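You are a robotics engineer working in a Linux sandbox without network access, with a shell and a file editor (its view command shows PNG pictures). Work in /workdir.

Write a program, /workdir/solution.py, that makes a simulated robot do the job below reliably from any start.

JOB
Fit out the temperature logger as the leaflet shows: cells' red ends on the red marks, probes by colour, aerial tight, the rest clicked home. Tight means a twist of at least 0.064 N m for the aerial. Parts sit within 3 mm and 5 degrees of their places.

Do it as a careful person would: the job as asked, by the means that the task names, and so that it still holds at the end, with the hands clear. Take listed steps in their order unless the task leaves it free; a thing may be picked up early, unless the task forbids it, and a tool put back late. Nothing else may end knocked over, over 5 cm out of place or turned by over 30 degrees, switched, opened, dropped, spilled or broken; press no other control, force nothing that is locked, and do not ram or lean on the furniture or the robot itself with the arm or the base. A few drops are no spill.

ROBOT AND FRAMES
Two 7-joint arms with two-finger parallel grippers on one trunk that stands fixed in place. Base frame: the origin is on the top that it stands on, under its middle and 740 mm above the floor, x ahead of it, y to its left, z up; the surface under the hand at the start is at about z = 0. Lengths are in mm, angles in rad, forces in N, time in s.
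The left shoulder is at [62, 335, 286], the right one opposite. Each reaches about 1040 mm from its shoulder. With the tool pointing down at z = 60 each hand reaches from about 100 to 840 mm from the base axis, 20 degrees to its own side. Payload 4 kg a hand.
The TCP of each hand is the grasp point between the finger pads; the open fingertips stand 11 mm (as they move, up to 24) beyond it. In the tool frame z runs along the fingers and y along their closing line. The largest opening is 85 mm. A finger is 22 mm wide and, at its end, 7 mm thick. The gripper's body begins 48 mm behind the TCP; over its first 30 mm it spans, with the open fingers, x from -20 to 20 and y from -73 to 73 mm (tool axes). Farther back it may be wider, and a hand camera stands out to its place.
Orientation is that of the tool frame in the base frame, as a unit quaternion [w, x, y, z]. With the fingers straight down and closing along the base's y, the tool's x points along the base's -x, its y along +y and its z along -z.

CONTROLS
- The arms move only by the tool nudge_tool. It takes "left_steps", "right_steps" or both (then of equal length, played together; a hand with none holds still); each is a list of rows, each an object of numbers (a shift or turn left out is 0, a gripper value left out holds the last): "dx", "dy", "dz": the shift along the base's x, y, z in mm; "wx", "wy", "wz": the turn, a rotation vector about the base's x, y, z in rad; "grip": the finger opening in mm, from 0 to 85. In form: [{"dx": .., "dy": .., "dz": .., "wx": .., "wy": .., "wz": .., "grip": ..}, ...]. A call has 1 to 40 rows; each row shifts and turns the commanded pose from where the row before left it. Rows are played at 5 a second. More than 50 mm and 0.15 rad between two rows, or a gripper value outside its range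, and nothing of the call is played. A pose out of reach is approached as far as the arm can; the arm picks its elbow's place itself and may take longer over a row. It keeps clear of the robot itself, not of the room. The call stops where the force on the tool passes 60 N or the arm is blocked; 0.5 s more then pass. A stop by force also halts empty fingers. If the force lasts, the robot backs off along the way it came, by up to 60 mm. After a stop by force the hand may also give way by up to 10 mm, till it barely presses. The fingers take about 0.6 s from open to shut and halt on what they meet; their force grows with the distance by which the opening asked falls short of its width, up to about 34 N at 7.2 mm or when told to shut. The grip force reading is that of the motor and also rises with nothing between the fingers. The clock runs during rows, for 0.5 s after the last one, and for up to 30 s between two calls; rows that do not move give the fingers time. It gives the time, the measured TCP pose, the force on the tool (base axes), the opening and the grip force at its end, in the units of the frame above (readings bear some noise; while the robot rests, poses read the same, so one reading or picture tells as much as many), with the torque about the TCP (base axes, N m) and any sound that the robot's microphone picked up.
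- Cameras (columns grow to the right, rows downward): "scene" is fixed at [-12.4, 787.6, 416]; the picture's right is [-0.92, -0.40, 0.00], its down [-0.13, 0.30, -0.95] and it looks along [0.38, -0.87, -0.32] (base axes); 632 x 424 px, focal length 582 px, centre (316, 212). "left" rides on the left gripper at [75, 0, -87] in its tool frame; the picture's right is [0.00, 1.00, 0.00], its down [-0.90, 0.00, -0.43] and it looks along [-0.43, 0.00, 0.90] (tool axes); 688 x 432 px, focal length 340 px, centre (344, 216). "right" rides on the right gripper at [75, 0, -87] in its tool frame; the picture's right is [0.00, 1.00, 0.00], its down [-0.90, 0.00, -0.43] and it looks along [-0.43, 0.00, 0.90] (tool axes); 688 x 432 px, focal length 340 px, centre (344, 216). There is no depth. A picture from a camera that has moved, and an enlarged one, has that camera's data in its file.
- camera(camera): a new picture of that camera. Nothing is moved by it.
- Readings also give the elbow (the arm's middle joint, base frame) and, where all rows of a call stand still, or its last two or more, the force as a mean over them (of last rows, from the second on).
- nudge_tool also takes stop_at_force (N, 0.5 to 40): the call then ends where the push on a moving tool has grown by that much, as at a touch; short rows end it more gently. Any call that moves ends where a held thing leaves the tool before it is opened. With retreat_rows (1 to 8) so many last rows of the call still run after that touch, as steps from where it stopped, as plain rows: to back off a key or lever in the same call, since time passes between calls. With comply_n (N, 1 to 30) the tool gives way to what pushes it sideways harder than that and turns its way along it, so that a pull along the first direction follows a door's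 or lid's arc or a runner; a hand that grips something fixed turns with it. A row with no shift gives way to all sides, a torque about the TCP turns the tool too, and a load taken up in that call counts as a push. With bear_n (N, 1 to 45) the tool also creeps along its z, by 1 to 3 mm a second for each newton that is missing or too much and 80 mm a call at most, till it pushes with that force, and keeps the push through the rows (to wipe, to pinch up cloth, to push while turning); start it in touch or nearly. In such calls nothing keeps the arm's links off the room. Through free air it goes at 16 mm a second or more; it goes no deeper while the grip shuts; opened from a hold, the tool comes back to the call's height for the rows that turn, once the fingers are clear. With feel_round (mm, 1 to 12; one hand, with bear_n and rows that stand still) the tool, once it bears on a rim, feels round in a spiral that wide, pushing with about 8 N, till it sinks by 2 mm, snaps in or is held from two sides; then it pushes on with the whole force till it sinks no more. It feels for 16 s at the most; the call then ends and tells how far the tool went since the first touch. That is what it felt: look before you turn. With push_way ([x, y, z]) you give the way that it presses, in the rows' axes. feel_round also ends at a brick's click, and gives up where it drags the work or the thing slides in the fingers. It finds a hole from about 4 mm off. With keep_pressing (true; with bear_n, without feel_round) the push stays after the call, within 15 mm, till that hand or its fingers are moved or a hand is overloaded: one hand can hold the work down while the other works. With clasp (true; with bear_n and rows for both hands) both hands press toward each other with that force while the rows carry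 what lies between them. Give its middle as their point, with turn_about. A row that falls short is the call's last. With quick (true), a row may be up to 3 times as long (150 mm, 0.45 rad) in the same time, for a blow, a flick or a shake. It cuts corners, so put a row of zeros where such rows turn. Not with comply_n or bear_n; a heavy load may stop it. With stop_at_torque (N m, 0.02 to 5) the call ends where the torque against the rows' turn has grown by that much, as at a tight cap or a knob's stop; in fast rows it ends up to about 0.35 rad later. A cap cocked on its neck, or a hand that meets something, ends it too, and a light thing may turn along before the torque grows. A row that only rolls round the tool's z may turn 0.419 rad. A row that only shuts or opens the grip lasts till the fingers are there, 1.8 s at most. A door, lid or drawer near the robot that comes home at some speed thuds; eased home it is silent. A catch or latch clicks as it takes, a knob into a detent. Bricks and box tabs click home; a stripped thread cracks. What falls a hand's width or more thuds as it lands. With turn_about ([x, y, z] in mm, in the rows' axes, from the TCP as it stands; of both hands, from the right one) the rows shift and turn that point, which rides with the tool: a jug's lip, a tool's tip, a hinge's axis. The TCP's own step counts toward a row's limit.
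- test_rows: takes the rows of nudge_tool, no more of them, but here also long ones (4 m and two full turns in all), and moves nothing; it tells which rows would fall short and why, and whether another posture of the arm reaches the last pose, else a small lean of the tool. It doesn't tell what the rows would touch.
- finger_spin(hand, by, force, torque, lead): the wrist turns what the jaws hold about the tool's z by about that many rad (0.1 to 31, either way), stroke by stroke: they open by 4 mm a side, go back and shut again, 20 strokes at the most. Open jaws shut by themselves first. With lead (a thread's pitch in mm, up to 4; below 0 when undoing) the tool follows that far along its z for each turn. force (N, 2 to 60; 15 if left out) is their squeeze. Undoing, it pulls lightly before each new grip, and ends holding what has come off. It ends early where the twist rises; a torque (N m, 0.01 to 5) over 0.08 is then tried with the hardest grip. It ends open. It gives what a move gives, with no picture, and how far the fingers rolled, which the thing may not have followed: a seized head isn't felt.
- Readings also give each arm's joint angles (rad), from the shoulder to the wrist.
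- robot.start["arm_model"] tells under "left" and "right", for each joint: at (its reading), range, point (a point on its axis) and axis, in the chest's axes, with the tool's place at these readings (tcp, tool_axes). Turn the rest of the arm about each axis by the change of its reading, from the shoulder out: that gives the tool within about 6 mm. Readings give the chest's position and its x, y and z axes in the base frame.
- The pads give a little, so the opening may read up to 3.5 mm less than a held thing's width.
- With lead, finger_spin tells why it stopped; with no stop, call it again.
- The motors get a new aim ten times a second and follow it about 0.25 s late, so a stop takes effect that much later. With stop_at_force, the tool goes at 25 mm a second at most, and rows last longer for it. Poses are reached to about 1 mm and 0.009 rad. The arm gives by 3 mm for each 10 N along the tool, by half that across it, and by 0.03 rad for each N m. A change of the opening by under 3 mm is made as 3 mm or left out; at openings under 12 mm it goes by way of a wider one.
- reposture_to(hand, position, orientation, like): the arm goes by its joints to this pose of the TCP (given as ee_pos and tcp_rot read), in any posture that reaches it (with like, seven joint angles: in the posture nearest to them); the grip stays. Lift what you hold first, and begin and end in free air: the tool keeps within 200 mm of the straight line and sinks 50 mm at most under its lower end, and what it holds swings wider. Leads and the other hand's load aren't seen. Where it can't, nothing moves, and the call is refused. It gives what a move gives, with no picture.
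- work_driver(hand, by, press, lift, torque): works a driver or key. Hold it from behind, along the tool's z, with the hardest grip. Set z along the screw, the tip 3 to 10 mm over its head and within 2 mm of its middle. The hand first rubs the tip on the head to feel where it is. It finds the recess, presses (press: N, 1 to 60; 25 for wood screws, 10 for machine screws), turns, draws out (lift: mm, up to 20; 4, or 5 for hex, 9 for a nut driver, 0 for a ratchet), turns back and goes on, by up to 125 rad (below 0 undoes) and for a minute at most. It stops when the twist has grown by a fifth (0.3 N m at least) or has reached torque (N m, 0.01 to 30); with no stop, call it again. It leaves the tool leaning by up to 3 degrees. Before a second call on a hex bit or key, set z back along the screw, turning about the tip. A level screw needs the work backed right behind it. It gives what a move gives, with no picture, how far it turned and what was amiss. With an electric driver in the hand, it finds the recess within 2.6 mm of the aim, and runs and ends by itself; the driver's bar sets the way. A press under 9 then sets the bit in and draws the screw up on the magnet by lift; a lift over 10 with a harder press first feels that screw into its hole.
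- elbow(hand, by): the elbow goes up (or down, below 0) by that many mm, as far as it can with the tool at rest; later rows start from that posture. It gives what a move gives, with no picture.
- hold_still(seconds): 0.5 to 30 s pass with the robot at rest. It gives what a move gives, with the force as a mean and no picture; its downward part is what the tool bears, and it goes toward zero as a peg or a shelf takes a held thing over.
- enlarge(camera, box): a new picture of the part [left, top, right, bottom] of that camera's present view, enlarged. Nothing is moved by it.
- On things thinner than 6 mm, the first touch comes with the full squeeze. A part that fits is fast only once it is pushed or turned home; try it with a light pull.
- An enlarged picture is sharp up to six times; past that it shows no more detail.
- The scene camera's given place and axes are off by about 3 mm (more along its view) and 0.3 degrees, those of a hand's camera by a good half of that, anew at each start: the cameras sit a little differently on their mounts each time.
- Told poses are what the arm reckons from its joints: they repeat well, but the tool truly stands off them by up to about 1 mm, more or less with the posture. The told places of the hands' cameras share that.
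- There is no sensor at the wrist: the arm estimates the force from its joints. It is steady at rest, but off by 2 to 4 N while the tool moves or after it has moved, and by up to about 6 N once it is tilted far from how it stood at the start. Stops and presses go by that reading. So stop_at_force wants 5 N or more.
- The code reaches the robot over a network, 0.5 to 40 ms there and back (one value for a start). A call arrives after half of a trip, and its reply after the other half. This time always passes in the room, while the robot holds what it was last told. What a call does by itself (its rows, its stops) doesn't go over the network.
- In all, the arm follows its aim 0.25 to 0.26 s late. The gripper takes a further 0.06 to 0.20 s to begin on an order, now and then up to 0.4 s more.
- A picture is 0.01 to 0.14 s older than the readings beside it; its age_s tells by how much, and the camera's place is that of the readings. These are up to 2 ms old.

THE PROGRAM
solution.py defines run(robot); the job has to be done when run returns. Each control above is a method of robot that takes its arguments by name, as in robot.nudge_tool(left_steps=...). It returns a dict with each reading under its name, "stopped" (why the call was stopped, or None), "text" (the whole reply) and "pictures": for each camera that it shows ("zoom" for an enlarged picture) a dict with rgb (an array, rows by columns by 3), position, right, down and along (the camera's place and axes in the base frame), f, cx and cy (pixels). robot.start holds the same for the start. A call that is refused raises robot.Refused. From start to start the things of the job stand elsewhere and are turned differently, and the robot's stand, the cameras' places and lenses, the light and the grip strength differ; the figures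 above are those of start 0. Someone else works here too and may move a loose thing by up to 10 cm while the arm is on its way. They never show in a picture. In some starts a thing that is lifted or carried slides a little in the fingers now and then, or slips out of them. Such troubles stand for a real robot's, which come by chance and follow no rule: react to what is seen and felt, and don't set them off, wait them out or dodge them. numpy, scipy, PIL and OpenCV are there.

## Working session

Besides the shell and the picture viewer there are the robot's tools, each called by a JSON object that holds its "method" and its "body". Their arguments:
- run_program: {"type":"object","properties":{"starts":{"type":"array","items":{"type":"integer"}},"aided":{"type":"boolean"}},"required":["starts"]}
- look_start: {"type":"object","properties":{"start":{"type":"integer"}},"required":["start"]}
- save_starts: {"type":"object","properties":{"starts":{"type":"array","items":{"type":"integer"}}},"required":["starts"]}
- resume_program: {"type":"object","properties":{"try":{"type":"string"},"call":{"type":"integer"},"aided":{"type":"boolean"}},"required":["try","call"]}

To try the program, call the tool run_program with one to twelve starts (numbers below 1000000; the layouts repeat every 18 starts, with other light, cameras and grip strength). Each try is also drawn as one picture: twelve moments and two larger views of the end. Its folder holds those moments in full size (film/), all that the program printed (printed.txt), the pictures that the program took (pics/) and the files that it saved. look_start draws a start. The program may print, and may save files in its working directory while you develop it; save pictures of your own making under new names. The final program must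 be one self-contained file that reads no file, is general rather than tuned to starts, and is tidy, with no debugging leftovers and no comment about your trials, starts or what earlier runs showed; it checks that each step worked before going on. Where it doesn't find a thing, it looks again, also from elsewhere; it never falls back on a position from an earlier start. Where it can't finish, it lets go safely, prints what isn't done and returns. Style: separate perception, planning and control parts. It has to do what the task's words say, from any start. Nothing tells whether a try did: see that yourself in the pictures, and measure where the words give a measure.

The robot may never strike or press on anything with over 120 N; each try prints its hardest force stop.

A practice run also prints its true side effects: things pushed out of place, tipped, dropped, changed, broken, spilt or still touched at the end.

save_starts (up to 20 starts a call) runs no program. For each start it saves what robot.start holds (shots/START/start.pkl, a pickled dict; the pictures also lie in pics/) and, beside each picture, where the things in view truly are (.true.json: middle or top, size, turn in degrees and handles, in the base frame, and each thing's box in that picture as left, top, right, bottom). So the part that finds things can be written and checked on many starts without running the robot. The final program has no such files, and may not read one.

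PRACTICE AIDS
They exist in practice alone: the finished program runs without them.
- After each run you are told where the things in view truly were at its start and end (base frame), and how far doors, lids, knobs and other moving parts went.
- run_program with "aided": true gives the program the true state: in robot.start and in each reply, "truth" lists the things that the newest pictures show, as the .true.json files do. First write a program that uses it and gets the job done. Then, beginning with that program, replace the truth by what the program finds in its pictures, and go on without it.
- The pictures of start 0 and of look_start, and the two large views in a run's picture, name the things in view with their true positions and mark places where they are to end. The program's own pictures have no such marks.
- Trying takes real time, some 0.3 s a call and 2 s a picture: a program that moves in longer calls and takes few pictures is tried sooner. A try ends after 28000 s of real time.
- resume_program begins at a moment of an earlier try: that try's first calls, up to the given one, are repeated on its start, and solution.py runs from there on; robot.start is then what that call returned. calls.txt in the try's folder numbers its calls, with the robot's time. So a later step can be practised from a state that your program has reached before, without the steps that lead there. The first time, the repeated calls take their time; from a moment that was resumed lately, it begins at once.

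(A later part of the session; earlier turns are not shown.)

```bash
cd /workdir && cat src/d_planning.py
```

```text
# =====================================================================================
# Planning
# =====================================================================================

def cost_first(option):
    """The key that ranks options which begin with their cost."""
    return option[0]


class Kinematics:
    """A shoulder-elbow-wrist model of one arm, good enough to judge reach and joint limits."""

    SWIVELS = (0.0, -0.3, 0.3, -0.6, 0.6)

    def __init__(self, model, chest):
        points = np.array(model["point"]) + chest
        axes = np.array(model["axis"])
        tool = np.array(model["tool_axes"]).T
        shoulder, elbow, wrist = points[1], points[3], points[5]
        self.shoulder = np.array([points[0][0], points[0][1], shoulder[2]])
        self.upper = np.linalg.norm(elbow - shoulder)
        self.fore = np.linalg.norm(wrist - elbow)
        self.hand = np.linalg.norm(np.array(model["tcp"]) + chest - wrist)
        self.limits = np.array(model["range"])
        self.signs = np.ones(7)
        for joint, link in ((0, Z), (2, elbow - shoulder), (4, wrist - elbow), (6, tool[:, 2])):
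            self.signs[joint] = np.sign(axes[joint] @ link)
        self.flange = self._chain(np.array(model["at"]) * self.signs).T @ tool

    @staticmethod
    def _chain(angles):
        rotation = np.eye(3)
        for joint, angle in enumerate(angles):
            rotation = rotation @ rot((Y if joint % 2 else Z) * angle)
        return rotation

    def _reach(self, pose):
        return pose[:3, 3] - self.hand * pose[:3, 2] - self.shoulder

    def _solve(self, pose, swivel):
        """Joint angles with the elbow swung from its highest place; the wrist bends either way."""
        reach = self._reach(pose)
        span = np.linalg.norm(reach)
        cosine = (span ** 2 - self.upper ** 2 - self.fore ** 2) / (2 * self.upper * self.fore)
        bend = math.acos(float(np.clip(cosine, -1, 1)))
        lift = math.atan2(self.fore * math.sin(bend), self.upper + self.fore * math.cos(bend))
        pitch = angle_between(Z, reach) - lift
        upper = rot(unit(reach) * swivel) @ self._chain([math.atan2(reach[1], reach[0]), pitch])
        side = 1 if upper[0, 2] * reach[0] + upper[1, 2] * reach[1] >= 0 else -1
        first = zyz_angles(upper, side)
        wrist = (upper @ rot(Y * bend)).T @ pose[:3, :3] @ self.flange.T
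        return [np.array([*first, bend, *zyz_angles(wrist, way)]) * self.signs for way in (1, -1)]

    def posture(self, pose):
        """The best joint angles for a tool pose, and their ease: room to the limits, 0 if none."""
        best, best_ease = None, -np.inf
        for swivel in self.SWIVELS:
            for angles in self._solve(pose, swivel):
                room = np.minimum(angles - self.limits[:, 0], self.limits[:, 1] - angles)
                room[3] = 4 * min(room[3], angles[3] - 0.5)
                room[4] -= 0.9
                ease = min(room[1:].min(), 0.6)
                ease = ease * (1 - abs(swivel)) if ease > 0 else ease
                ease -= 0.01 * abs(angles[4])
                if ease > best_ease:
                    best, best_ease = angles, ease
            if best_ease > 0.4:
                break
        return best, best_ease

    def drift(self, angles, pose):
        """How far the first joint points away from the wrist. Left to grow, it turns the arm inside out."""
        x, y, _ = self._reach(pose)
        return abs(angles[0] * self.signs[0] - math.atan2(y, x))

    def twist(self, angles):
        """How far the wrist is wound up."""
        signed = np.asarray(angles) * self.signs
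        return signed[4] + signed[6]

    def twist_after(self, angles, path):
        twist = self.twist(angles)
        for pose in path:
            twist += wrap(self.twist(self._solve(pose, 0.0)[0]) - twist)
        return twist


def zyz_angles(rotation, way):
    middle = way * math.acos(float(np.clip(rotation[2, 2], -1, 1)))
    first = math.atan2(way * rotation[1, 2], way * rotation[0, 2]) if abs(middle) > 1e-3 else 0.0
    return first, middle, yaw_of(rot(-Y * middle) @ rot(-Z * first) @ rotation)


class Relief:
    """The height of everything on the table, by the square millimetre, grown by a few margins."""

    CORNER, SIZE, MARGINS = np.array([-120, -720]), np.array([960, 1480]), (1, 3, 6, 12)

    def __init__(self, things):
        tenths = np.zeros(self.SIZE, np.int16)
        for thing in things:
            for solid in thing.kind.solids:
                window, top = self._top_view(solid, thing.pose.tobytes())
                tenths[window] = np.maximum(tenths[window], top)
        self.grown = {margin: cv2.dilate(tenths, disc(margin)) for margin in self.MARGINS}

    @classmethod
    @functools.lru_cache(maxsize=100)
    def _top_view(cls, solid, pose_bytes):
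        pose = np.frombuffer(pose_bytes).reshape(4, 4)
        cells = cls._cells(carry(pose, solid.corners))
        window = tuple(slice(low, high + 1) for low, high in zip(cells.min(0), cells.max(0)))
        x, y = np.mgrid[window] + cls.CORNER[:, None, None]
        origins = carry(inverse(pose), np.stack([x, y, np.full_like(x, 1000)], -1))
        drop = np.array([solid.cast(line, -pose[2:3, :3]) for line in origins])
        return window, (10 * np.maximum(1000 - drop, 0)).round().astype(np.int16)

    @classmethod
    def _cells(cls, points):
        return np.clip((points[..., :2] - cls.CORNER + 0.5).astype(np.int32), 0, cls.SIZE - 1)

    def room(self, points, margin):
        """How far a cloud could sink before one of its points comes within the margin of something."""
        cells = self._cells(points)
        return (points[..., 2] - self.grown[margin][cells[..., 0], cells[..., 1]] / 10).min(-1)

    def hides(self, target, eye):
        return self.room(np.linspace(target, eye, 80)[3:], 3) < 0

    def tips_cost(self, tips):
        """Zero for fingers with room all round, infinite for those that would touch something."""
        room = self.room(tips, 1)
        return (np.where(room < 0.8, math.inf, 0.3 * ramp(room, 3, 0.8))
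                + 0.9 * (self.room(tips, 3) < 0.8) + 0.15 * (self.room(tips, 6) < 0.8))

    def hand_cost(self, tool, gaps):
        body = carry(tool, HAND_BODY.cloud)
        wide_room = self.room(body, 12)
        if self.room(body, 6) < 5 or wide_room < -250:
            return math.inf
        tips = carry(tool, np.concatenate([fingers(round(gap)).cloud for gap in gaps]))
        return float(self.tips_cost(tips)) + 0.4 * (wide_room < 10)

    def free_spots(self, count):
        """Places on the bare table, well within reach, with the most room round them."""
        room = cv2.distanceTransform((self.grown[1] == 0).astype(np.uint8), cv2.DIST_L2, 3)
        places = np.mgrid[200:461:20, -460:461:20].reshape(2, -1).T
        room = room[tuple(self._cells(places).T)]
        worth = np.minimum(room, 110) - 0.1 * np.linalg.norm(places - (340, 0), axis=1)
        spots = []
        for place, space in zip(places[np.argsort(-worth)], room[np.argsort(-worth)]):
            if len(spots) < count and all(np.linalg.norm(place - spot) > 110 for spot, _ in spots):
                spots.append((place, space))
        return spots


class Planner:
    """Finds tool poses and ways for one arm."""

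    FAR_SIDE = 410

    def __init__(self, side, model, chest):
        self.side, self.sign = side, 1 if side == "left" else -1
        self.kinematics = Kinematics(model, chest)
        self.eases = {}
        self.shunned = []

    def station(self, x, y):
        """A pose high over the arm's own half, with the camera facing the middle."""
        return frame(tool_rotation(-self.sign * math.pi / 2), (x, self.sign * y, 380))

    def reach_cost(self, tool):
        """Zero for a tool pose within easy reach, infinite for one that is out of it."""
        key = (tool[:3] * (20, 20, 20, 0.1)).round().astype(int).tobytes()
        if key not in self.eases:
            self.eases[key] = self.kinematics.posture(tool)[1]
        across = -(self.sign * carry(tool, HAND_BODY.corners)[:, 1]).min()
        if self.eases[key] < 0.08 or across > self.FAR_SIDE:
            return math.inf
        failures = sum(distance(tool, pose) < 90 and turn_between(tool, pose) < 0.5 for pose in self.shunned)
        return 6 * max(0, 0.35 - self.eases[key]) + 0.003 * max(0, -self.sign * tool[1, 3]) + 2 * failures

    def windings(self, angles, start, end):
        """The whole extra turns that bring the wrist to the end pose within its limits."""
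        goal = self.kinematics.twist(self.kinematics.posture(end)[0])
        twist = self.kinematics.twist_after(angles, tool_line(start, end, 0, 60, 0.4))
        return round((twist - goal) / math.tau)

    @staticmethod
    def in_the_open(pose, share=1.0):
        """The pose drawn toward the middle of the table and set upright, both by a share of the way."""
        heading, lean = heading_and_lean(pose)
        return frame(tool_rotation(heading, (1 - share) * lean),
                     pose[:3, 3] + share * ((380, 0, 0) - pose[:3, 3]) * (1, 0.4, 0))

    def way(self, relief, angles, start, end, cloud, clearance=15):
        """Tool poses from over the start to over the end that keep the cloud clear, or None."""
        turns, best, best_cost = self.windings(angles, start, end), None, math.inf
        for margin, pull in ((12, 0), (12, 0.4), (12, 1), (6, 0.4), (6, 1)):
            first, last = self.in_the_open(start, pull), self.in_the_open(end, pull)
            path = [start, *tool_line(first, last, turns, 30, 0.13)]
            if pull:
                path[1:] = *tool_line(start, first, 0, 30), *path[1:], *tool_line(last, end, 0, 30)
            floor = max(pose[2, 3] + clearance - relief.room(carry(pose, cloud), margin) for pose in path)
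            if floor > 450:
                continue
            path = [shifted(pose, Z * max(0, floor - pose[2, 3])) for pose in path]
            ease = min(self.kinematics.posture(pose)[1] for pose in path[::-2])
            cost = floor + 50 * pull + 30 * (12 - margin) + 600 * max(0, 0.15 - ease)
            if ease > 0 and cost < best_cost:
                best, best_cost = path, cost
            if ease > 0.15 and floor < 250:
                break
        return best

    def can_tour(self, relief, angles, poses, cloud):
        """Whether there is a way from each of the poses to the next."""
        for start, end in itertools.pairwise(poses):
            if self.way(relief, angles, start, end, cloud) is None:
                return False
            angles = self.kinematics.posture(end)[0]
        return True

    def lookouts(self, relief, start, target, height, tried=()):
        """Sets of three tool poses whose camera sees the target from different sides, with their costs."""
        for heading in np.arange(12) * math.tau / 12:
            rotation = tool_rotation(heading)
            for rise, farther in ((0, 0), (50, 0), (110, 0), (180, 0), (0, 0.4), (110, 0.4)):
                eyes = [target + (height + rise) * (rot(Z * heading) @ (-back - farther, aside, 1))
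                        for back, aside in ((0.12, -0.38), (0.65, 0), (0.12, 0.38))]
                poses = [frame(rotation, eye - rotation @ CAMERA_PLACE) for eye in eyes]
                cost = 3 * sum(relief.hand_cost(shifted(pose, -10 * Z), (85,)) for pose in poses)
                cost += sum(map(self.reach_cost, poses)) if math.isfinite(cost) else 0
                if math.isfinite(cost):
                    cost += rise / 80 + 8 * farther + 0.2 * turn_between(start, poses[0])
                    cost += sum(2 * relief.hides(target, eye) for eye in eyes)
                    cost += sum(3 * max(0, 1.6 - turn_between(old, poses[0])) for old in tried)
                    yield cost, min(poses, poses[::-1], key=lambda way: distance(start, way[0]))
                    break


def grasps_across(kind, axis, width):
    """Tool poses in a part's frame that close on it along one axis, with the cost and bearing of each."""
    first = X if axis[2] else Z
    span = np.arange(-round(kind.radius), round(kind.radius) + 1)
    plane = (span[:, None, None] * first + span[:, None] * np.cross(axis, first)).reshape(-1, 3)
    wide, wider = ([kind.holds(kind.centre + plane + side * axis * half, 0.12) for side in (-1, 1)]
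                   for half in (width / 2, width / 2 + 1))
    faces = plane[np.all(wide, axis=0) & ~np.any(wider, axis=0)]
    middle, tip = kind.centre + faces.mean(0), tip_reach(width)
    faces, body = faces - faces.mean(0), kind.cloud - middle
    thickness = 2 * np.abs(body @ axis)
    deepest = np.select([thickness > width + 2, thickness > 12], [-5, 36], 46 + tip)
    for bearing in range(32):
        along = rot(axis * bearing * math.tau / 32) @ first
        across = np.cross(axis, along)
        u, v = faces @ across, faces @ along
        for aside in (a for a in (0, -4, 4, -8, 8, -14, 14, -24, 24, -40, 40) if abs(a) < u.max() + 3):
            limit = (body @ along + deepest)[np.abs(body @ across - aside) < 22].min()
            depths = np.arange(min(limit, v.max() + 8), v.min() + 3, -1.4)[:, None]
            shares = ramp(depths - v, 1, 6.5) * ramp(np.abs(u - aside), 11, 8) + 1e-9
            weights = shares / shares.sum(1, keepdims=True)
            centres = weights @ faces
            spreads = np.sqrt(np.abs(weights @ (faces ** 2).sum(1) - (centres ** 2).sum(1)))
            firmness = shares.max(1) * spreads
            costs = (3 / (1 + firmness) + 0.03 * np.linalg.norm(centres, axis=1)
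                     + 0.06 * np.abs(centres @ across - aside))
            for depth, cost in zip(depths[firmness > 0.45, 0], costs[firmness > 0.45]):
                for side in (-1, 1) if cost < 2.3 else ():
                    yield (frame(np.transpose([side * across, side * axis, along]),
                                 middle + aside * across + (depth - tip) * along), cost, side * (bearing + 1))


SPARE_COST = 3.0


@functools.cache
def grasps(kind):
    """All grasps of a kind of part as arrays: tool poses, costs, families and widths."""
    grips, spare_grips = kind.handling.grips, kind.handling.spare_grips
    rows = [(tool, cost + (0.25 * number if number < len(grips) else SPARE_COST), 100 * number + bearing, width)
            for number, (axis, width) in enumerate(grips + spare_grips)
            for tool, cost, bearing in grasps_across(kind, axis, width)]
    return [np.array(column) for column in zip(*rows)]


def squared(error, grasp, kind):
    """Where a part lies in jaws that closed on it a little off: they centre it and set it square."""
    centre = carry(error @ grasp, kind.centre) * (1, 0, 1)
    rotation = rot(Y * rotvec(error)[1]) @ grasp[:3, :3]
    return frame(rotation, centre - rotation @ kind.centre)


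def way_out(tool):
    """The most upward direction in which open fingers can leave a part."""
    return unit(Z - tool[2, 1] * tool[:3, 1])


@dataclass
class Hold:
    """A tool pose on a part, with the opening that the fingers have before and after."""
    tool: np.ndarray
    gap: float
    cost: float


PLAYS = ((12, 0.0), (7, 0.3))


def hold_at(relief, tool, width):
    """The hold with an opening that leaves the fingers room to come and go."""
    backs = (0, 10, 25) if abs(tool[2, 1]) > 0.06 else (0,)
    stops = [shifted(tool, way_out(tool) * back) for back in backs]
    cost, gap = min((extra + max(relief.hand_cost(stop, (width, width + play)) for stop in stops),
                     width + play) for play, extra in PLAYS)
    return Hold(tool, gap, cost)


class Holds:
    """The room that each grasp has on a part in one pose: first roughly for all, then on demand."""

    def __init__(self, relief, kind, pose, most_lean=1.15, most_roll=0.55, lean_cost=0.4, most_cost=math.inf):
        tools, costs, _, self.widths = grasps(kind)
        self.relief, self.kind, self.pose = relief, kind, pose
        self.tools = (pose @ kind.twins)[:, None].astype(np.float32) @ tools.astype(np.float32)
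        lean, roll = np.arccos(np.clip(-self.tools[..., 2, 2], -1, 1)), np.abs(self.tools[..., 2, 1])
        self.tilts = np.where((lean < most_lean) & (roll < math.sin(most_roll)) & (costs < most_cost),
                              lean_cost * lean * (lean + 0.5) + roll ** 2, math.inf)
        self.bounds, self.known = self.tilts.copy(), {}
        for width in set(self.widths):
            corners = fingers(round(width + PLAYS[-1][0])).corners
            corners = thinned(corners[corners[:, 2] > -30], 8).astype(np.float32)
            for tools, bounds in zip(self.tools, self.bounds):
                some = np.isfinite(bounds) & (self.widths == width)
                bounds[some] += relief.tips_cost(
                    corners @ tools[some, :3, :3].transpose(0, 2, 1) + tools[some, None, :3, 3])

    @property
    def least(self):
        """No move to or from this pose can cost less."""
        return (grasps(self.kind)[1] + self.bounds).min()

    def options(self, number):
        """The holds that have room for one of the grasps."""
        if number not in self.known:
            self.known[number] = []
            for twin in np.flatnonzero(np.isfinite(self.bounds[:, number])):
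                tool = self.pose @ self.kind.twins[twin] @ grasps(self.kind)[0][number]
                hold = hold_at(self.relief, tool, self.widths[number])
                hold.cost += self.tilts[twin, number]
                if math.isfinite(hold.cost):
                    self.known[number].append(hold)
        return self.known[number]


@dataclass
class Move:
    """One arm takes a part with one grasp, to its seat or to a place on the table."""
    side: str
    width: float
    pick: Hold
    put: Hold
    goal: np.ndarray
    cost: float


def best_move(planners, source, goal, limit=math.inf):
    """The cheapest move between two poses of a part that costs less than the limit, or None."""
    _, costs, families, widths = grasps(source.kind)
    bounds = costs + source.bounds.min(0) + goal.bounds.min(0)
    best, tries = None, collections.Counter()
    for number in np.argsort(bounds):
        if bounds[number] >= limit - 0.05 or tries.total() > 120:
            break
        if tries[families[number]] >= 5:
            continue
        tries[families[number]] += 1
        for planner in planners if source.options(number) and goal.options(number) else ():
            picks, puts = (sorted(((hold.cost + planner.reach_cost(hold.tool), hold)
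                                   for hold in holds.options(number)), key=cost_first)[:8]
                           for holds in (source, goal))
            for (pick_cost, pick), (put_cost, put) in itertools.product(picks, puts):
                cost = costs[number] + pick_cost + put_cost + 0.02 * np.abs(pick.tool - put.tool)[:3, :3].sum()
                if cost < limit:
                    best, limit = Move(planner.side, widths[number], pick, put, goal.pose, cost), cost
    return best


def parking_poses(relief, kind):
    """For each way of lying, the poses in which a part can be laid down on the bare table."""
    for down in kind.handling.parks:
        rest = frame(rot_between(down, -Z))
        centre, lowest = carry(rest, kind.centre), carry(rest, kind.corners)[:, 2].min()
        yaws = [0] if kind.is_round and down[2] else np.arange(8) * math.tau / 8
        yield [flat(*spot, -lowest, yaw) @ shifted(rest, -centre * (1, 1, 0))
               for spot, room in relief.free_spots(5) if room > kind.radius + 12 for yaw in yaws]


def next_move(planners, relief, part, seat):
    """The move that takes a part to its seat, or first to where it can be held much better."""
    kind = part.kind
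    source = Holds(relief, kind, part.pose)
    seated = Holds(relief, kind, seat, kind.handling.lean, 0.1, 1.2, SPARE_COST)
    direct = best_move(planners, source, seated)
    if direct and direct.cost < seated.least + 1.6:
        return direct
    best, best_cost, last_moves = direct, direct.cost - 1.2 if direct else math.inf, []
    for poses in parking_poses(relief, kind):
        for pose in poses:
            parked = Holds(relief, kind, pose, most_roll=0.1)
            onward = best_move(planners, parked, seated, best_cost - 0.3)
            if onward:
                last_moves.append((onward.cost, pose))
                move = best_move(planners, source, parked)
                if move and onward.cost + 0.3 * move.cost < best_cost:
                    best, best_cost = move, onward.cost + 0.3 * move.cost
        if best:
            return best
    stages = [Holds(relief, kind, pose, most_roll=0.1) for _, pose in sorted(last_moves, key=cost_first)[:5]]
    return parking_move(planners, source, stages)


def parking_move(planners, source, stages):
    """The move that lays a part on the bare table, best where a second one takes it to one of the stages."""
    best, best_cost = None, math.inf
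    for poses in parking_poses(source.relief, source.kind):
        for pose in poses:
            parked = Holds(source.relief, source.kind, pose, most_roll=0.1)
            move = best_move(planners, source, parked, best_cost)
            if move:
                seconds = [best_move(planners, parked, stage, best_cost - move.cost) for stage in stages]
                cost = move.cost + min((second.cost for second in seconds if second), default=20)
                if cost < best_cost:
                    best, best_cost = move, cost
        if best:
            return best
    return None


def best_put(planner, relief, kind, grasp, width, goals, like):
    """The best hold in which a part, as it now lies in the fingers, comes to one of the goals."""
    holds = []
    for goal, twin in itertools.product(goals, kind.twins):
        tool = goal @ twin @ inverse(grasp)
        if angle_between(-Z, tool[:3, 2]) < 1.2 and abs(tool[2, 1]) < 0.2:
            hold = hold_at(relief, tool, width)
            if math.isfinite(hold.cost):
                hold.cost += planner.reach_cost(tool) + 0.1 * turn_between(tool, like)
                holds.append(hold)
    return min((hold for hold in holds if math.isfinite(hold.cost)), key=lambda hold: hold.cost, default=None)


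def best_press(planners, relief, kind, pose):
    """The arm and the hold in which the fingertips stand on top of a part, or None."""
    (point, gap), options = kind.handling.top, []
    for heading in yaw_of(pose) + np.arange(12) * math.tau / 12:
        tool = frame(tool_rotation(heading), carry(pose, point) + Z * tip_reach(gap))
        cost = relief.hand_cost(shifted(tool, -Z * 2), (gap,))
        options += [(planner.side, Hold(tool, gap, cost + planner.reach_cost(tool))) for planner in planners]
    best = min(options, key=lambda option: option[1].cost)
    return best if math.isfinite(best[1].cost) else None


def poses_behind(cloud, way):
    """Tool poses whose shut fingers stand just behind a part, upright or leaning, with their costs."""
    rear = cloud[cloud @ way < (cloud @ way).min() + 1.5].mean(0)
    across, bottom = np.cross(Z, way), cloud[:, 2].min()
    leans = [np.zeros(3)] + [rot(Z * k * math.tau / 8) @ way * lean for lean in (0.4, 0.8) for k in range(8)]
    for lean, quarter in itertools.product(leans, range(4)):
        rotation = tool_rotation(math.atan2(way[1], way[0]) + quarter * math.pi / 2, lean)
        points = fingers(0).cloud @ rotation.T
        heights = points[:, 2] - points[:, 2].min()
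        front = (points[heights < np.ptp(cloud[:, 2]) + 3] @ way).max()
        middle = points[heights < 7].mean(0) @ across
        for aside, rise in itertools.product((0, -4, 4, -7, 7), (2.5, 6)):
            place = rear + way * (-4 - front) + across * (aside - middle)
            place[2] = bottom + rise - points[:, 2].min()
            yield frame(rotation, place), 2 * np.linalg.norm(lean) + 0.05 * (abs(aside) + rise)


def best_shove(planners, relief, kind, pose):
    """The arm, tool pose and shift that shove a part to where it can be gripped, or None."""
    core = carry(pose, kind.centre + 0.6 * (kind.cloud - kind.centre)) + Z * 2
    lying = abs(pose[2, 2]) < 0.7
    along = unit(pose[:3, 2 if lying else 0] * (1, 1, 0))
    count = 2 if kind.is_round and lying else 8
    for length, k in itertools.product(range(40, 161, 30), range(count)):
        way = rot(Z * k * math.tau / count) @ along
        steps = np.arange(0, length + 1, 10)[:, None] * way
        if (relief.room(core + steps[1:, None], 1).min() < 0
                or Holds(relief, kind, shifted(pose, steps[-1])).least > SPARE_COST):
            continue
        options = []
        for tool, cost in poses_behind(carry(pose, kind.cloud), way):
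            if math.isfinite(relief.hand_cost(tool, (0,))):
                cost += max(relief.hand_cost(shifted(tool, step), (0,)) for step in steps)
                options += [(cost + planner.reach_cost(tool) + planner.reach_cost(shifted(tool, steps[-1])),
                             planner.side, tool) for planner in planners if math.isfinite(cost)]
        cost, side, tool = min(options, key=cost_first, default=(math.inf, None, None))
        if math.isfinite(cost):
            return side, tool, steps[-1]
    return None
```

```bash
cd /workdir && head -330 src/e_control.py
```

```text
# =====================================================================================
# Control
# =====================================================================================

PRESS_FORCE = 33
THREAD_PITCH = 1.0
SNUG, TIGHTENINGS = 0.07, (0.1, 0.1, 0.08)


class Setback(Exception):
    """A step went wrong in a way that a fresh look and another try may mend."""


class Refusal(Setback):
    """The robot refused a call, and nothing moved."""


class Link:
    """The robot, with its latest readings and a count of the clicks that it has heard."""

    def __init__(self, robot):
        self.robot, self.readings, self.clicks = robot, dict(robot.start), 0

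    def call(self, name, **arguments):
        try:
            reply = getattr(self.robot, name)(**arguments)
        except self.robot.Refused as refusal:
            raise Refusal(f"{name} was refused: {refusal}") from refusal
        self.readings.update(reply)
        self.clicks += any(sound in str(reply.get("heard")) for sound in ("snap", "click"))
        heard(name, arguments, reply)  # DEV
        return reply


@dataclass
class Load:
    """A part in the fingers: its pose in the tool frame, its width, the opening on it, and its origin.

    Once it has slid by an unknown amount, the sag is how much lower it may hang.
    """
    part: Thing
    grasp: np.ndarray
    width: float
    gap: float
    origin: np.ndarray
    sag: float = 0.0


class Arm:
    """The moves of one arm, with its gripper and its camera."""

    OPEN, HIGH, GIVE = 85.0, 380.0, 0.3

    def __init__(self, link, side):
        self.link, self.side, self.camera, self.load = link, side, Camera(), None
        start = link.readings
        self.planner = Planner(side, start["arm_model"][side], np.array(start["chest position"]))
        self.first_view = View(start["pictures"][side], self.camera, self.pose, self.gap)

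    def reading(self, name):
        return self.link.readings[f"{self.side}_{name}"]

    @property
    def pose(self):
        w, x, y, z = self.reading("tcp_rot")
        return frame(Rotation.from_quat([x, y, z, w]).as_matrix(), self.reading("ee_pos"))

    @property
    def gap(self):
        return float(np.clip(self.reading("finger_gap"), 0, self.OPEN))

    @property
    def push(self):
        """The upward force on the tool."""
        return self.reading("contact_force")[2]

    @property
    def drift(self):
        return self.planner.kinematics.drift(self.reading("joint angles"), self.pose)

    def cloud(self, *gaps):
        """Points on the hand and on what it holds, in the tool frame."""
        clouds = [HAND_BODY.cloud] + [fingers(round(gap)).cloud for gap in (self.gap, *gaps) if gap is not None]
        if self.load:
            part = carry(self.load.grasp, self.load.part.kind.cloud)
            clouds += [part - sag * self.pose[2, :3] for sag in {0, self.load.sag}]
        return np.concatenate(clouds)

    def rows(self, path, step=45.0, turn_step=0.14):
        """The rows that lead from where the tool stands through some poses."""
        rows = []
        for before, after in itertools.pairwise([self.pose, *path]):
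            change = np.append(after[:3, 3] - before[:3, 3], rotvec(after @ inverse(before)))
            count = max(1, math.ceil(distance(before, after) / step), math.ceil(turn_between(before, after) / turn_step))
            rows += [dict(zip(("dx", "dy", "dz", "wx", "wy", "wz"), (change / count).tolist())) for _ in range(count)]
        return rows

    def play(self, rows, **options):
        """Plays rows, makes sure that the load is still there, and tells why they stopped, if they did."""
        for first in range(0, len(rows), 40):
            stopped = self.link.call("nudge_tool", **{f"{self.side}_steps": rows[first:first + 40]}, **options)["stopped"]
            self.check_load()
            if stopped:
                return stopped
        return None

    def check_load(self):
        load = self.load
        if load and self.gap < 1.2:
            self.load, load.part.last_place = None, self.pose[:3, 3]
            raise Setback(f"the {load.part.name} slipped out of the fingers")

    def distrust_load(self):
        self.load.sag = 45.0
        raise Setback(f"the {self.load.part.name} has slid in the fingers")

    def follow(self, path, step=45.0, gap=None):
        """Goes through poses in free air; empty fingers may take a new opening.

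        Fingers that have closed further on their load hold a thinner piece of it: it has slid.
        """
        rows, goal = self.rows(path, step) + [{}, {}], path[-1]
        if gap is not None and not self.load:
            rows[0]["grip"] = float(gap)
        stopped = self.play(rows)
        if self.load and not self.load.sag and self.gap < self.load.gap - 0.8:
            self.distrust_load()
        if not stopped and 4 < distance(self.pose, goal) < 20:
            stopped = self.play(self.rows([goal], 10) + [{}, {}])
        if stopped or distance(self.pose, goal) > 6 or turn_between(self.pose, goal) > 0.06:
            note("short", self.side, stopped, self.pose, goal, self.reading("joint angles"))  # DEV
            self.planner.shunned.append(goal)
            raise Setback(f"the {self.side} arm did not get where it was sent")

    def reaches(self, path):
        """Whether the robot itself finds every pose of a way within reach."""
        rows = self.rows(path[::-1 - len(path) // 38][::-1], 1000, 3)
        reply = self.link.call("test_rows", **{f"{self.side}_steps": rows})
        return "fall short" not in reply["text"]

    def can_tour(self, relief, poses):
        return self.planner.can_tour(relief, self.reading("joint angles"), [self.pose, *poses], self.cloud(self.OPEN))

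    def reposture(self, goal):
        """Goes by the joints, high over the table, into the usual posture over a goal, if it can."""
        self.follow([shifted(self.pose, Z * max(0, self.HIGH - self.pose[2, 3]))])
        over = shifted(goal, Z * max(0, self.HIGH - goal[2, 3]))
        with contextlib.suppress(Refusal):
            self.link.call("reposture_to", hand=self.side, position=over[:3, 3].tolist(),
                           orientation=np.roll(Rotation.from_matrix(over[:3, :3]).as_quat(), 1).tolist(),
                           like=self.planner.kinematics.posture(over)[0].tolist())
        note("reposture", self.side, distance(self.pose, over), self.drift, self.reading("joint angles"))  # DEV
        self.check_load()

    def travel(self, relief, goal, gap=None):
        """Goes up, across and down to a pose; the fingers go to their new opening on the way across."""
        for goes_first in (self.planner.station(400, 250), self.planner.in_the_open(goal), None):
            way = self.planner.way(relief, self.reading("joint angles"), self.pose, goal, self.cloud(gap),
                                   30 if self.load else 15)
            if way and self.reaches(way + [goal]):
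                break
            note("no way", self.side, bool(way), goal, self.reading("joint angles"))  # DEV
            if goes_first is None:
                self.planner.shunned.append(goal)
                raise Setback(f"the {self.side} arm has no way to its goal")
            self.reposture(goes_first)
        if distance(self.pose, way[0]) > 2:
            self.follow(way[:1], 25)
        self.follow(way[1:], 20 if self.load else 45, gap)
        if distance(self.pose, goal) > 2:
            self.follow([goal], 20)

    def settle(self, goal, tolerance=0.4):
        """Closes in on a pose that is near by, unless the tool already bears on something."""
        for _ in range(5):
            there = distance(self.pose, goal) < tolerance and turn_between(self.pose, goal) < 0.008
            if there or self.push > 9:
                break
            self.follow([goal], 8)

    def feel_to(self, goal, force=7.0):
        """Goes toward a pose until something is touched, and tells how far it then is."""
        for _ in range(3):
            before = self.pose
            stopped = self.play(self.rows([goal], 2.5) + [{}], stop_at_force=force)
            if not stopped or distance(before, self.pose) < 1.5:
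                break
        return distance(self.pose, goal)

    def give_up(self, tool, retreat, reason):
        """Draws back from a tool pose that didn't serve, and shuns it from then on."""
        self.planner.shunned.append(tool)
        self.follow([retreat], 10)
        raise Setback(reason)

    def push_down(self, force, rows=8, **options):
        """Bears down with a force, takes the push off again, and tells how the push ended."""
        stopped = self.play([{} for _ in range(rows)], bear_n=force, push_way=[0, 0, -1], **options)
        note("bore", self.pose, self.reading("contact_force"))  # DEV
        self.play([{"dz": self.GIVE * max(0.0, self.push - 2)}, {}, {}])
        return str(stopped)

    def feel_in(self, force):
        """Feels round on a rim for the hole, pushes in, and tells whether it found one."""
        return "sank" in self.push_down(force, 3, feel_round=3)

    def grip(self, gap):
        if gap > 0:
            self.load = None
        self.play([{"grip": float(gap)}, {}, {}])

    def spin(self, angle, torque):
        """Turns what stands between the fingers; tells whether the twist rose to the torque. Ends open."""
        self.load = None
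        reply = self.link.call("finger_spin", hand=self.side, by=angle, force=30, torque=torque, lead=THREAD_PITCH)
        note("spin", reply["stopped"], reply.get("fingers rolled"), torque, self.gap)  # DEV
        return "twist" in str(reply["stopped"])

    def screw_down(self):
        """Runs a threaded part down and tightens it; tells whether it ends tight."""
        return (any(self.spin(31, SNUG) for _ in range(3))
                and any(self.spin(0.8, torque) for torque in TIGHTENINGS))

    def held(self):
        return self.load and Thing(self.load.part.name, self.load.part.kind, self.pose @ self.load.grasp)

    def look(self, target=None, width=None):
        """A view of the hand's camera, enlarged so that it spans a width round the target."""
        if target is None:
            picture = self.link.call("camera", camera=self.side)["pictures"][self.side]
        else:
            view = self.first_view
            size = np.array(view.rgb.shape[1::-1])
            target = carry(view.tool @ inverse(self.pose), target)
            half = np.clip(width * view.scale(target) / size[0], 1 / 6, 0.99) * size / 2
            middle = np.clip(view.project(target), half, size - half)
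            box = np.append(middle - half, middle + half).round().astype(int).tolist()
            picture = self.link.call("enlarge", camera=self.side, box=box)["pictures"]["zoom"]
        return View(picture, self.camera, self.pose, self.gap, self.held())


class Job:
    """Fits the parts one after the other, and checks each."""

    ATTEMPTS = 12
    SURVEYS = ([(320, 40), (320, 280), (320, 520)], [(400, 0), (380, 200), (300, 420)])

    def __init__(self, robot):
        self.link, self.scene = Link(robot), Scene()
        self.arms = {side: Arm(self.link, side) for side in ("right", "left")}
        self.planners = [arm.planner for arm in self.arms.values()]
        self.arm = self.arms["left"]
        self.surveys = itertools.cycle(self.SURVEYS)
        self.presses = collections.Counter()
        self.lookouts = collections.defaultdict(list)
        self.missed_at, self.distrusted = {}, set()

    # ----- getting about

    def relief(self, *without):
        if self.scene.leaflet.pose is None:
            return Relief([self.scene.stand, Thing("unknown", UNKNOWN, np.eye(4))])
        return Relief(self.scene.obstacles(*without))

    def park(self):
        """Takes the working arm out of the way and into its usual posture."""
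        arm, home = self.arm, self.arm.planner.station(320, 520)
        if distance(arm.pose, home) > 10:
            arm.travel(self.relief(), home, Arm.OPEN)
        note("parked", arm.side, arm.drift, arm.reading("elbow"), arm.reading("joint angles"))  # DEV
        if arm.drift > 0.8:
            arm.reposture(home)
        return True

    def use(self, side):
        """Makes one arm the working one, in a good posture."""
        if self.arm.side != side or self.arm.drift > 1.5 and not self.arm.load:
            self.park()
            self.arm = self.arms[side]
        return self.arm

    def use_nearer(self, place):
        return self.use("left" if place[1] > 70 else "right" if place[1] < -70 else self.arm.side)

    # ----- looking

    def survey(self):
        """Views of the whole table from both arms."""
        views, stations, relief = [], next(self.surveys), self.relief()
        for side in self.arms:
            arm, taken = self.use(side), []
            for station in stations:
                arm.travel(relief, arm.planner.station(*station), Arm.OPEN)
                taken.append(arm.look())
            arm.camera.balance(taken)
            views += taken
        return views

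    def look_at(self, target, height, width, tried=(), switch_cost=2.5):
        """Views of a place from three sides, by the working arm unless the other sees it much better."""
        relief, options = self.relief(), []
        for arm in sorted(self.arms.values(), key=lambda arm: arm is not self.arm):
            extra = 0 if arm is self.arm else switch_cost
            if all(cost > extra for cost, _, _ in options):
                options += [(cost + extra, arm, poses)
                            for cost, poses in arm.planner.lookouts(relief, arm.pose, target, height, tried)]
        if not options:
            raise Setback("there is no place to look from")
        options = [(arm, poses) for _, arm, poses in sorted(options, key=cost_first)]
        arm, poses = next(((arm, poses) for arm, poses in options[:6] if arm.can_tour(relief, poses)), options[0])
        self.use(arm.side)
        views = []
        for pose in poses:
            arm.travel(relief, pose, Arm.OPEN)
            views.append(arm.look(target, width))
        return views

    def calibrate(self, side):
        arm, views = self.use(side), []
        for _ in range(4):
            views += self.look_at(self.scene.case.pose[:3, 3], 250, 420, [view.tool for view in views], math.inf)
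            if len(views) > 3 and self.scene.calibrate(arm.camera, views[-6:]):
                return
        raise Setback("the case doesn't look as it should")

    def take_stock(self):
        """Finds the case, the leaflet, the boards and the parts."""
        scene, views = self.scene, self.survey()
```

```bash
cd /workdir && tail -n +331 src/e_control.py
```

```text
        if not (scene.find(scene.case, views) and scene.find(scene.leaflet, views)):
            raise Setback("the case and the leaflet are not both to be seen")
        for side in ("left", "right"):
            self.calibrate(side)
        for thing in scene.loose():
            if DARK not in thing.kind.keys[0]:
                scene.find(thing, views)
        for board in scene.boards:
            if board.pose is not None:
                self.look_round(board.middle)
        return True

    def look_round(self, place, tried=()):
        """Checks all that is round a place, and searches there for things that are missing."""
        self.use_nearer(place)
        views = self.look_at(place * (1, 1, 0), 340, 620, tried)
        self.scene.review(views)
        for thing in self.scene.loose():
            if thing.pose is None:
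                self.scene.find(thing, views, place, 190, 0.8)
        return views

    def close_views(self, thing):
        """Views of a thing from a new side. A doubtful thing that can't be looked at gives none."""
        radius = thing.kind.radius
        try:
            views = self.look_at(thing.middle, 160 + 1.4 * radius, 3.2 * radius + 90, self.lookouts[thing][-2:])
        except Setback:
            if thing.doubtful:
                return []
            raise
        self.lookouts[thing].append(views[0].tool)
        return views

    def look_closely(self, thing):
        """Measures a thing and checks what lies near it; tells whether it is there."""
        scene = self.scene
        on_case = distance(thing.pose, scene.case.pose) < 130
        if not on_case:
            self.use_nearer(thing.middle)
        views = self.close_views(thing)
        if views and on_case and not scene.track(scene.case, views, proof=1.2):
            self.find_case()
            views = self.close_views(thing)
        if views and (thing.fast and scene.track(thing, views) or scene.find(thing, views, thing.middle, 60)):
            scene.review(views, thing)
            thing.doubtful = False
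            return True
        scene.phantoms.append(Thing("phantom", thing.kind, thing.pose))
        scene.lose(thing)
        return False

    def examine(self, thing):
        """Makes sure of a thing's pose; if it isn't where it was, looks round there, then everywhere."""
        scene = self.scene
        if thing.pose is not None and self.look_closely(thing):
            return
        scene.phantoms.clear()
        place, sides = thing.last_place, []
        for wide in (False, False, True, True):
            if wide:
                views = self.survey()
                scene.review(views)
                scene.find(thing, views, proof=0.6)
            elif place is not None:
                with contextlib.suppress(Setback):
                    sides.append(self.look_round(place, sides)[0].tool)
            if thing.pose is not None and self.look_closely(thing):
                scene.phantoms.clear()
                return
        thing.last_place, thing.strictness = place, max(0.65, 0.78 * thing.strictness)
        raise Setback(f"the {thing.name} is not to be seen")

    def find_case(self):
        """Makes sure of the case's pose, wherever it has gone."""
        scene, tried = self.scene, []
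        for _ in range(2):
            views = self.look_at(scene.case.pose[:3, 3], 330, 620, tried)
            tried.append(views[0].tool)
            if scene.find(scene.case, views):
                return views
        if not scene.find(scene.case, self.survey()):
            raise Setback("the case is not to be seen")
        return self.look_at(scene.case.pose[:3, 3], 330, 620)

    # ----- handling

    def check_part(self, part):
        """A last look at a part from just over it. One that is twice measured alike counts as there."""
        view = self.arm.look(part.middle, 3 * part.kind.radius + 40)
        if not self.scene.track(part, [view], leeway((3, 3, 0.1), (0.002, 0.002, 0.02)), 0.7):
            before, self.missed_at[part] = self.missed_at.get(part), part.pose
            if before is None or mismatch(part.kind, before, part.pose) > 5:
                raise Setback(f"the {part.name} is no longer where it was")

    def pick(self, part, move):
        arm, kind, relief = self.use(move.side), part.kind, self.relief()
        planned, tool = part.pose, move.pick.tool
        grasp = inverse(tool) @ planned
        tips = carry(tool, Z * tip_reach(move.width))
        height = max(30, carry(planned, kind.corners)[:, 2].max() + 14 - tips[2])
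        hover = shifted(tool, tool[:3, 2] * height / tool[2, 2])
        rise = max(0, 10 - relief.room(carry(hover, arm.cloud(move.pick.gap)), 6))
        hover = shifted(hover, Z * rise) if rise < 40 else shifted(tool, way_out(tool) * height)
        try:
            arm.travel(relief, hover, move.pick.gap)
        except Setback:
            arm.planner.shunned.append(tool)
            raise
        self.check_part(part)
        tool = kind.nearest_twin(part.pose, planned) @ inverse(grasp)
        above = shifted(tool, way_out(tool) * height)
        if distance(arm.pose, above) > 8:
            arm.travel(relief, above)
        arm.settle(above, 0.6)
        if arm.feel_to(shifted(tool, way_out(tool) * 2)) > 3:
            arm.give_up(tool, above, f"something is in the way of the fingers at the {part.name}")
        arm.feel_to(tool)
        note("pick at", part, inverse(tool) @ arm.pose, arm.reading("contact_force"))  # DEV
        arm.grip(0)
        note("gripped", arm.gap, move.width)  # DEV
        if not move.width - 4 < arm.gap < move.width + 2.5:
            arm.grip(move.pick.gap)
            arm.give_up(tool, above, f"the fingers did not close on the {part.name} as they should")
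        arm.load = Load(part, squared(inverse(arm.pose) @ tool, grasp, kind), move.width, arm.gap, tool @ grasp)
        self.scene.lose(part)
        self.presses[part], self.lookouts[part], part.strictness = 0, [], 1.0
        push = arm.push
        arm.follow([shifted(arm.pose, Z * 22)], 6)
        if arm.push < min(push, 0) - 5.2:
            arm.planner.shunned.append(tool)
            raise Setback(f"something heavy comes along with the {part.name}")

    def put_down(self, hold):
        arm, load = self.arm, self.arm.load
        if not is_over(arm.pose, hold.tool):
            over = shifted(hold.tool, Z * (20 + load.sag))
            arm.travel(self.relief(), over)
            arm.settle(over, 0.8)
        arm.feel_to(shifted(hold.tool, -Z), 5)
        self.scene.place(load.part, arm.pose @ load.grasp)
        arm.grip(hold.gap)

    def put_for(self, goals, like):
        load = self.arm.load
        return best_put(self.arm.planner, self.relief(), load.part.kind, load.grasp, load.width, goals, like)

    def let_go(self):
        """Puts what a hand still holds back where it came from, or else on the bare table."""
        for arm in self.arms.values():
            if arm.load:
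                load = self.use(arm.side).load
                back = Hold(load.origin @ inverse(load.grasp), load.width + PLAYS[-1][0], 0)
                spots = itertools.chain(*parking_poses(self.relief(), load.part.kind))
                if is_over(arm.pose, back.tool):
                    self.put_down(back)
                else:
                    home = None if load.sag else self.put_for([load.origin], back.tool)
                    self.put_down(home or self.put_for(spots, arm.pose) or back)

    def aim(self):
        """Measures the part in the fingers and the case under it; tells whether the case is there."""
        arm, scene, load = self.arm, self.scene, self.arm.load
        held = arm.held()
        views = [arm.look(), arm.look((held.middle + scene.seat(load.part)[:3, 3]) / 2, 3 * held.kind.radius + 30)]
        if not scene.regauge(held, views) and load.part not in self.distrusted:
            self.distrusted.add(load.part)
            arm.distrust_load()
        load.grasp = inverse(arm.pose) @ held.pose
        for view in views:
            view.hand[1:] = [held]
        return scene.track(scene.case, views, leeway((5, 5, 0.3), (0.001, 0.001, 0.05)))

    def deliver(self, put):
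        """Takes the load to its seat; if it has slid, or the case has moved, or it misses, aims anew."""
        arm, load = self.arm, self.arm.load
        part, kind = load.part, load.part.kind
        for _ in range(4):
            hover = shifted(put.tool, Z * (kind.handling.depth + 16))
            arm.travel(self.relief(), hover)
            aimed = self.aim()
            if not aimed:
                self.find_case()
                self.use(arm.side)
            seat = self.scene.seat(part)
            tool = kind.nearest_twin(seat, put.tool @ load.grasp) @ inverse(load.grasp)
            note("aim", inverse(put.tool) @ tool)  # DEV
            if distance(tool, put.tool) > 3.5 or turn_between(tool, put.tool) > 0.05:
                put = self.put_for([seat], tool)
                if put is None:
                    break
                aimed = aimed and distance(put.tool, tool) < 2 and distance(hover, tool) < kind.handling.depth + 28
            if aimed and self.insert(tool):
                part.pose = seat
                arm.grip(put.gap)
                return
        raise Setback(f"the {part.name} could not be brought into its seat")

    def insert(self, tool):
        """Lowers the load and pushes or screws it home; tells whether it may be let go there."""
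        arm, part = self.arm, self.arm.load.part
        handling = part.kind.handling
        arm.settle(shifted(tool, Z * (handling.depth + 8)), 1.0)
        arm.settle(shifted(tool, Z * (handling.depth + 2.5)), 0.3)
        clicks = self.link.clicks
        on_rim = arm.feel_to(tool, 5) > handling.entry
        note("touch", arm.pose[:3, 3] - tool[:3, 3], arm.reading("contact_force"))  # DEV
        if on_rim:
            on_rim = not arm.feel_in(handling.force)
            note("felt", arm.pose[:3, 3] - tool[:3, 3], arm.reading("contact_force"), self.link.clicks - clicks)  # DEV
        if part.kind is AERIAL:
            entered = not on_rim and arm.pose[2, 3] - tool[2, 3] > 1.5
            part.fast = entered and arm.screw_down()
        else:
            if self.link.clicks == clicks:
                arm.push_down(handling.force)
                note("pushed", arm.pose[:3, 3] - tool[:3, 3], arm.reading("contact_force"), self.link.clicks - clicks)  # DEV
            if self.link.clicks == clicks and distance(arm.pose, tool) > 3:
                arm.feel_in(handling.force)
                note("felt", arm.pose[:3, 3] - tool[:3, 3], arm.reading("contact_force"), self.link.clicks - clicks)  # DEV
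            part.fast = self.link.clicks > clicks
            entered = part.fast or arm.pose[2, 3] - tool[2, 3] < 0.6 * handling.depth
        if not entered:
            arm.follow([shifted(arm.pose, Z * 20)], 5)
        return entered

    def drive_home(self, part):
        """Presses a part that stands in its seat home with the fingertips, or screws it down."""
        self.presses[part] += 1
        standing = shifted(self.scene.seat(part), Z * self.scene.misfit(part)[1])
        choice = best_press(self.planners, self.relief(part), part.kind, standing)
        if choice is None:
            raise Setback(f"there is no room for the fingers over the {part.name}")
        arm, hold = self.use(choice[0]), choice[1]
        over = shifted(hold.tool, Z * (15 if hold.gap == 0 else part.kind.corners[:, 2].max()))
        arm.travel(self.relief(), over, hold.gap)
        arm.settle(over)
        if part.kind is AERIAL:
            arm.feel_to(hold.tool, 5)
            part.fast = arm.screw_down()
        else:
            arm.feel_to(shifted(hold.tool, -Z * 4), 5)
            arm.push_down(PRESS_FORCE)
            note("pressed", part, arm.pose[:3, 3] - hold.tool[:3, 3])  # DEV
            part.fast = True
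        arm.follow([over], 10)

    def shove(self, part):
        """Shoves a part that can't be gripped where it lies into the open."""
        choice = best_shove(self.planners, self.relief(part), part.kind, part.pose)
        if choice is None:
            raise Setback(f"there is no room to take hold of the {part.name}")
        side, tool, shift = choice
        note("shove", part.name, side, tool, shift)  # DEV
        arm, over = self.use(side), shifted(tool, Z * 25)
        arm.travel(self.relief(), over, 0)
        arm.settle(over)
        if arm.feel_to(tool) > 3:
            arm.give_up(tool, over, f"something is in the way of the fingers at the {part.name}")
        arm.feel_to(shifted(tool, shift))
        self.scene.place(part, shifted(part.pose, (arm.pose - tool)[:3, 3] * (1, 1, 0)))
        arm.follow([shifted(arm.pose, -3 * unit(shift))], 3)

    # ----- the job

    def fit_step(self, part):
        """Looks at a part and does the next thing that it needs; tells whether it is fitted."""
        scene = self.scene
        for other in scene.loose():
            if other.doubtful and other is not part:
                with contextlib.suppress(Setback):
                    self.examine(other)
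                other.doubtful = False
        self.examine(part)
        sideways, upward, turn = scene.misfit(part)
        note("misfit", part.name, sideways, upward, turn, part.fast)  # DEV
        if scene.is_home(part):
            part.fitted, part.pose = True, scene.seat(part)
        elif sideways < 3.5 and turn < 0.2 and upward < part.kind.handling.depth and (
                self.presses[part] < 2 or part.kind is AERIAL and upward < 5):
            self.drive_home(part)
        else:
            move = next_move(self.planners, self.relief(part), part, scene.seat(part))
            note("move", part.name, move)  # DEV
            if move is None:
                self.shove(part)
            elif np.allclose(move.goal, scene.seat(part)):
                self.pick(part, move)
                self.deliver(move.put)
            else:
                self.pick(part, move)
                self.put_down(move.put)
        return part.fitted

    def inspect(self):
        """Looks the logger over; a part that doesn't show in its seat counts as not fitted."""
        scene, views = self.scene, self.find_case()
        for part in scene.parts:
            shown = scene.showing(part, views)
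            if shown:
                part.fitted = scene.track(part, shown, leeway((1,) * 3, (0.01,) * 3), 0.8) and scene.is_home(part)
                note("inspected", part.name, *scene.misfit(part), part.fitted)  # DEV
        return True

    def persist(self, step):
        """Repeats a step until it is done, and tells whether it is."""
        for _ in range(self.ATTEMPTS):
            try:
                self.let_go()
                if step():
                    return True
            except Setback as setback:
                print(f"Setback: {setback}.")
        return False

    def fit_all(self):
        """Fits the parts that are not yet fitted, in their order; stops at one that can't be."""
        return all(part.fitted or self.persist(functools.partial(self.fit_step, part)) for part in self.scene.parts)

    def run(self):
        if self.persist(self.take_stock) and self.fit_all() and self.persist(self.inspect):
            self.fit_all()
        self.persist(self.park)
        missing = [part.name for part in self.scene.parts if not part.fitted]
        print(f"Not fitted: {', '.join(missing)}." if missing else "All parts are fitted.")


def run(robot):
    Job(robot).run()
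```

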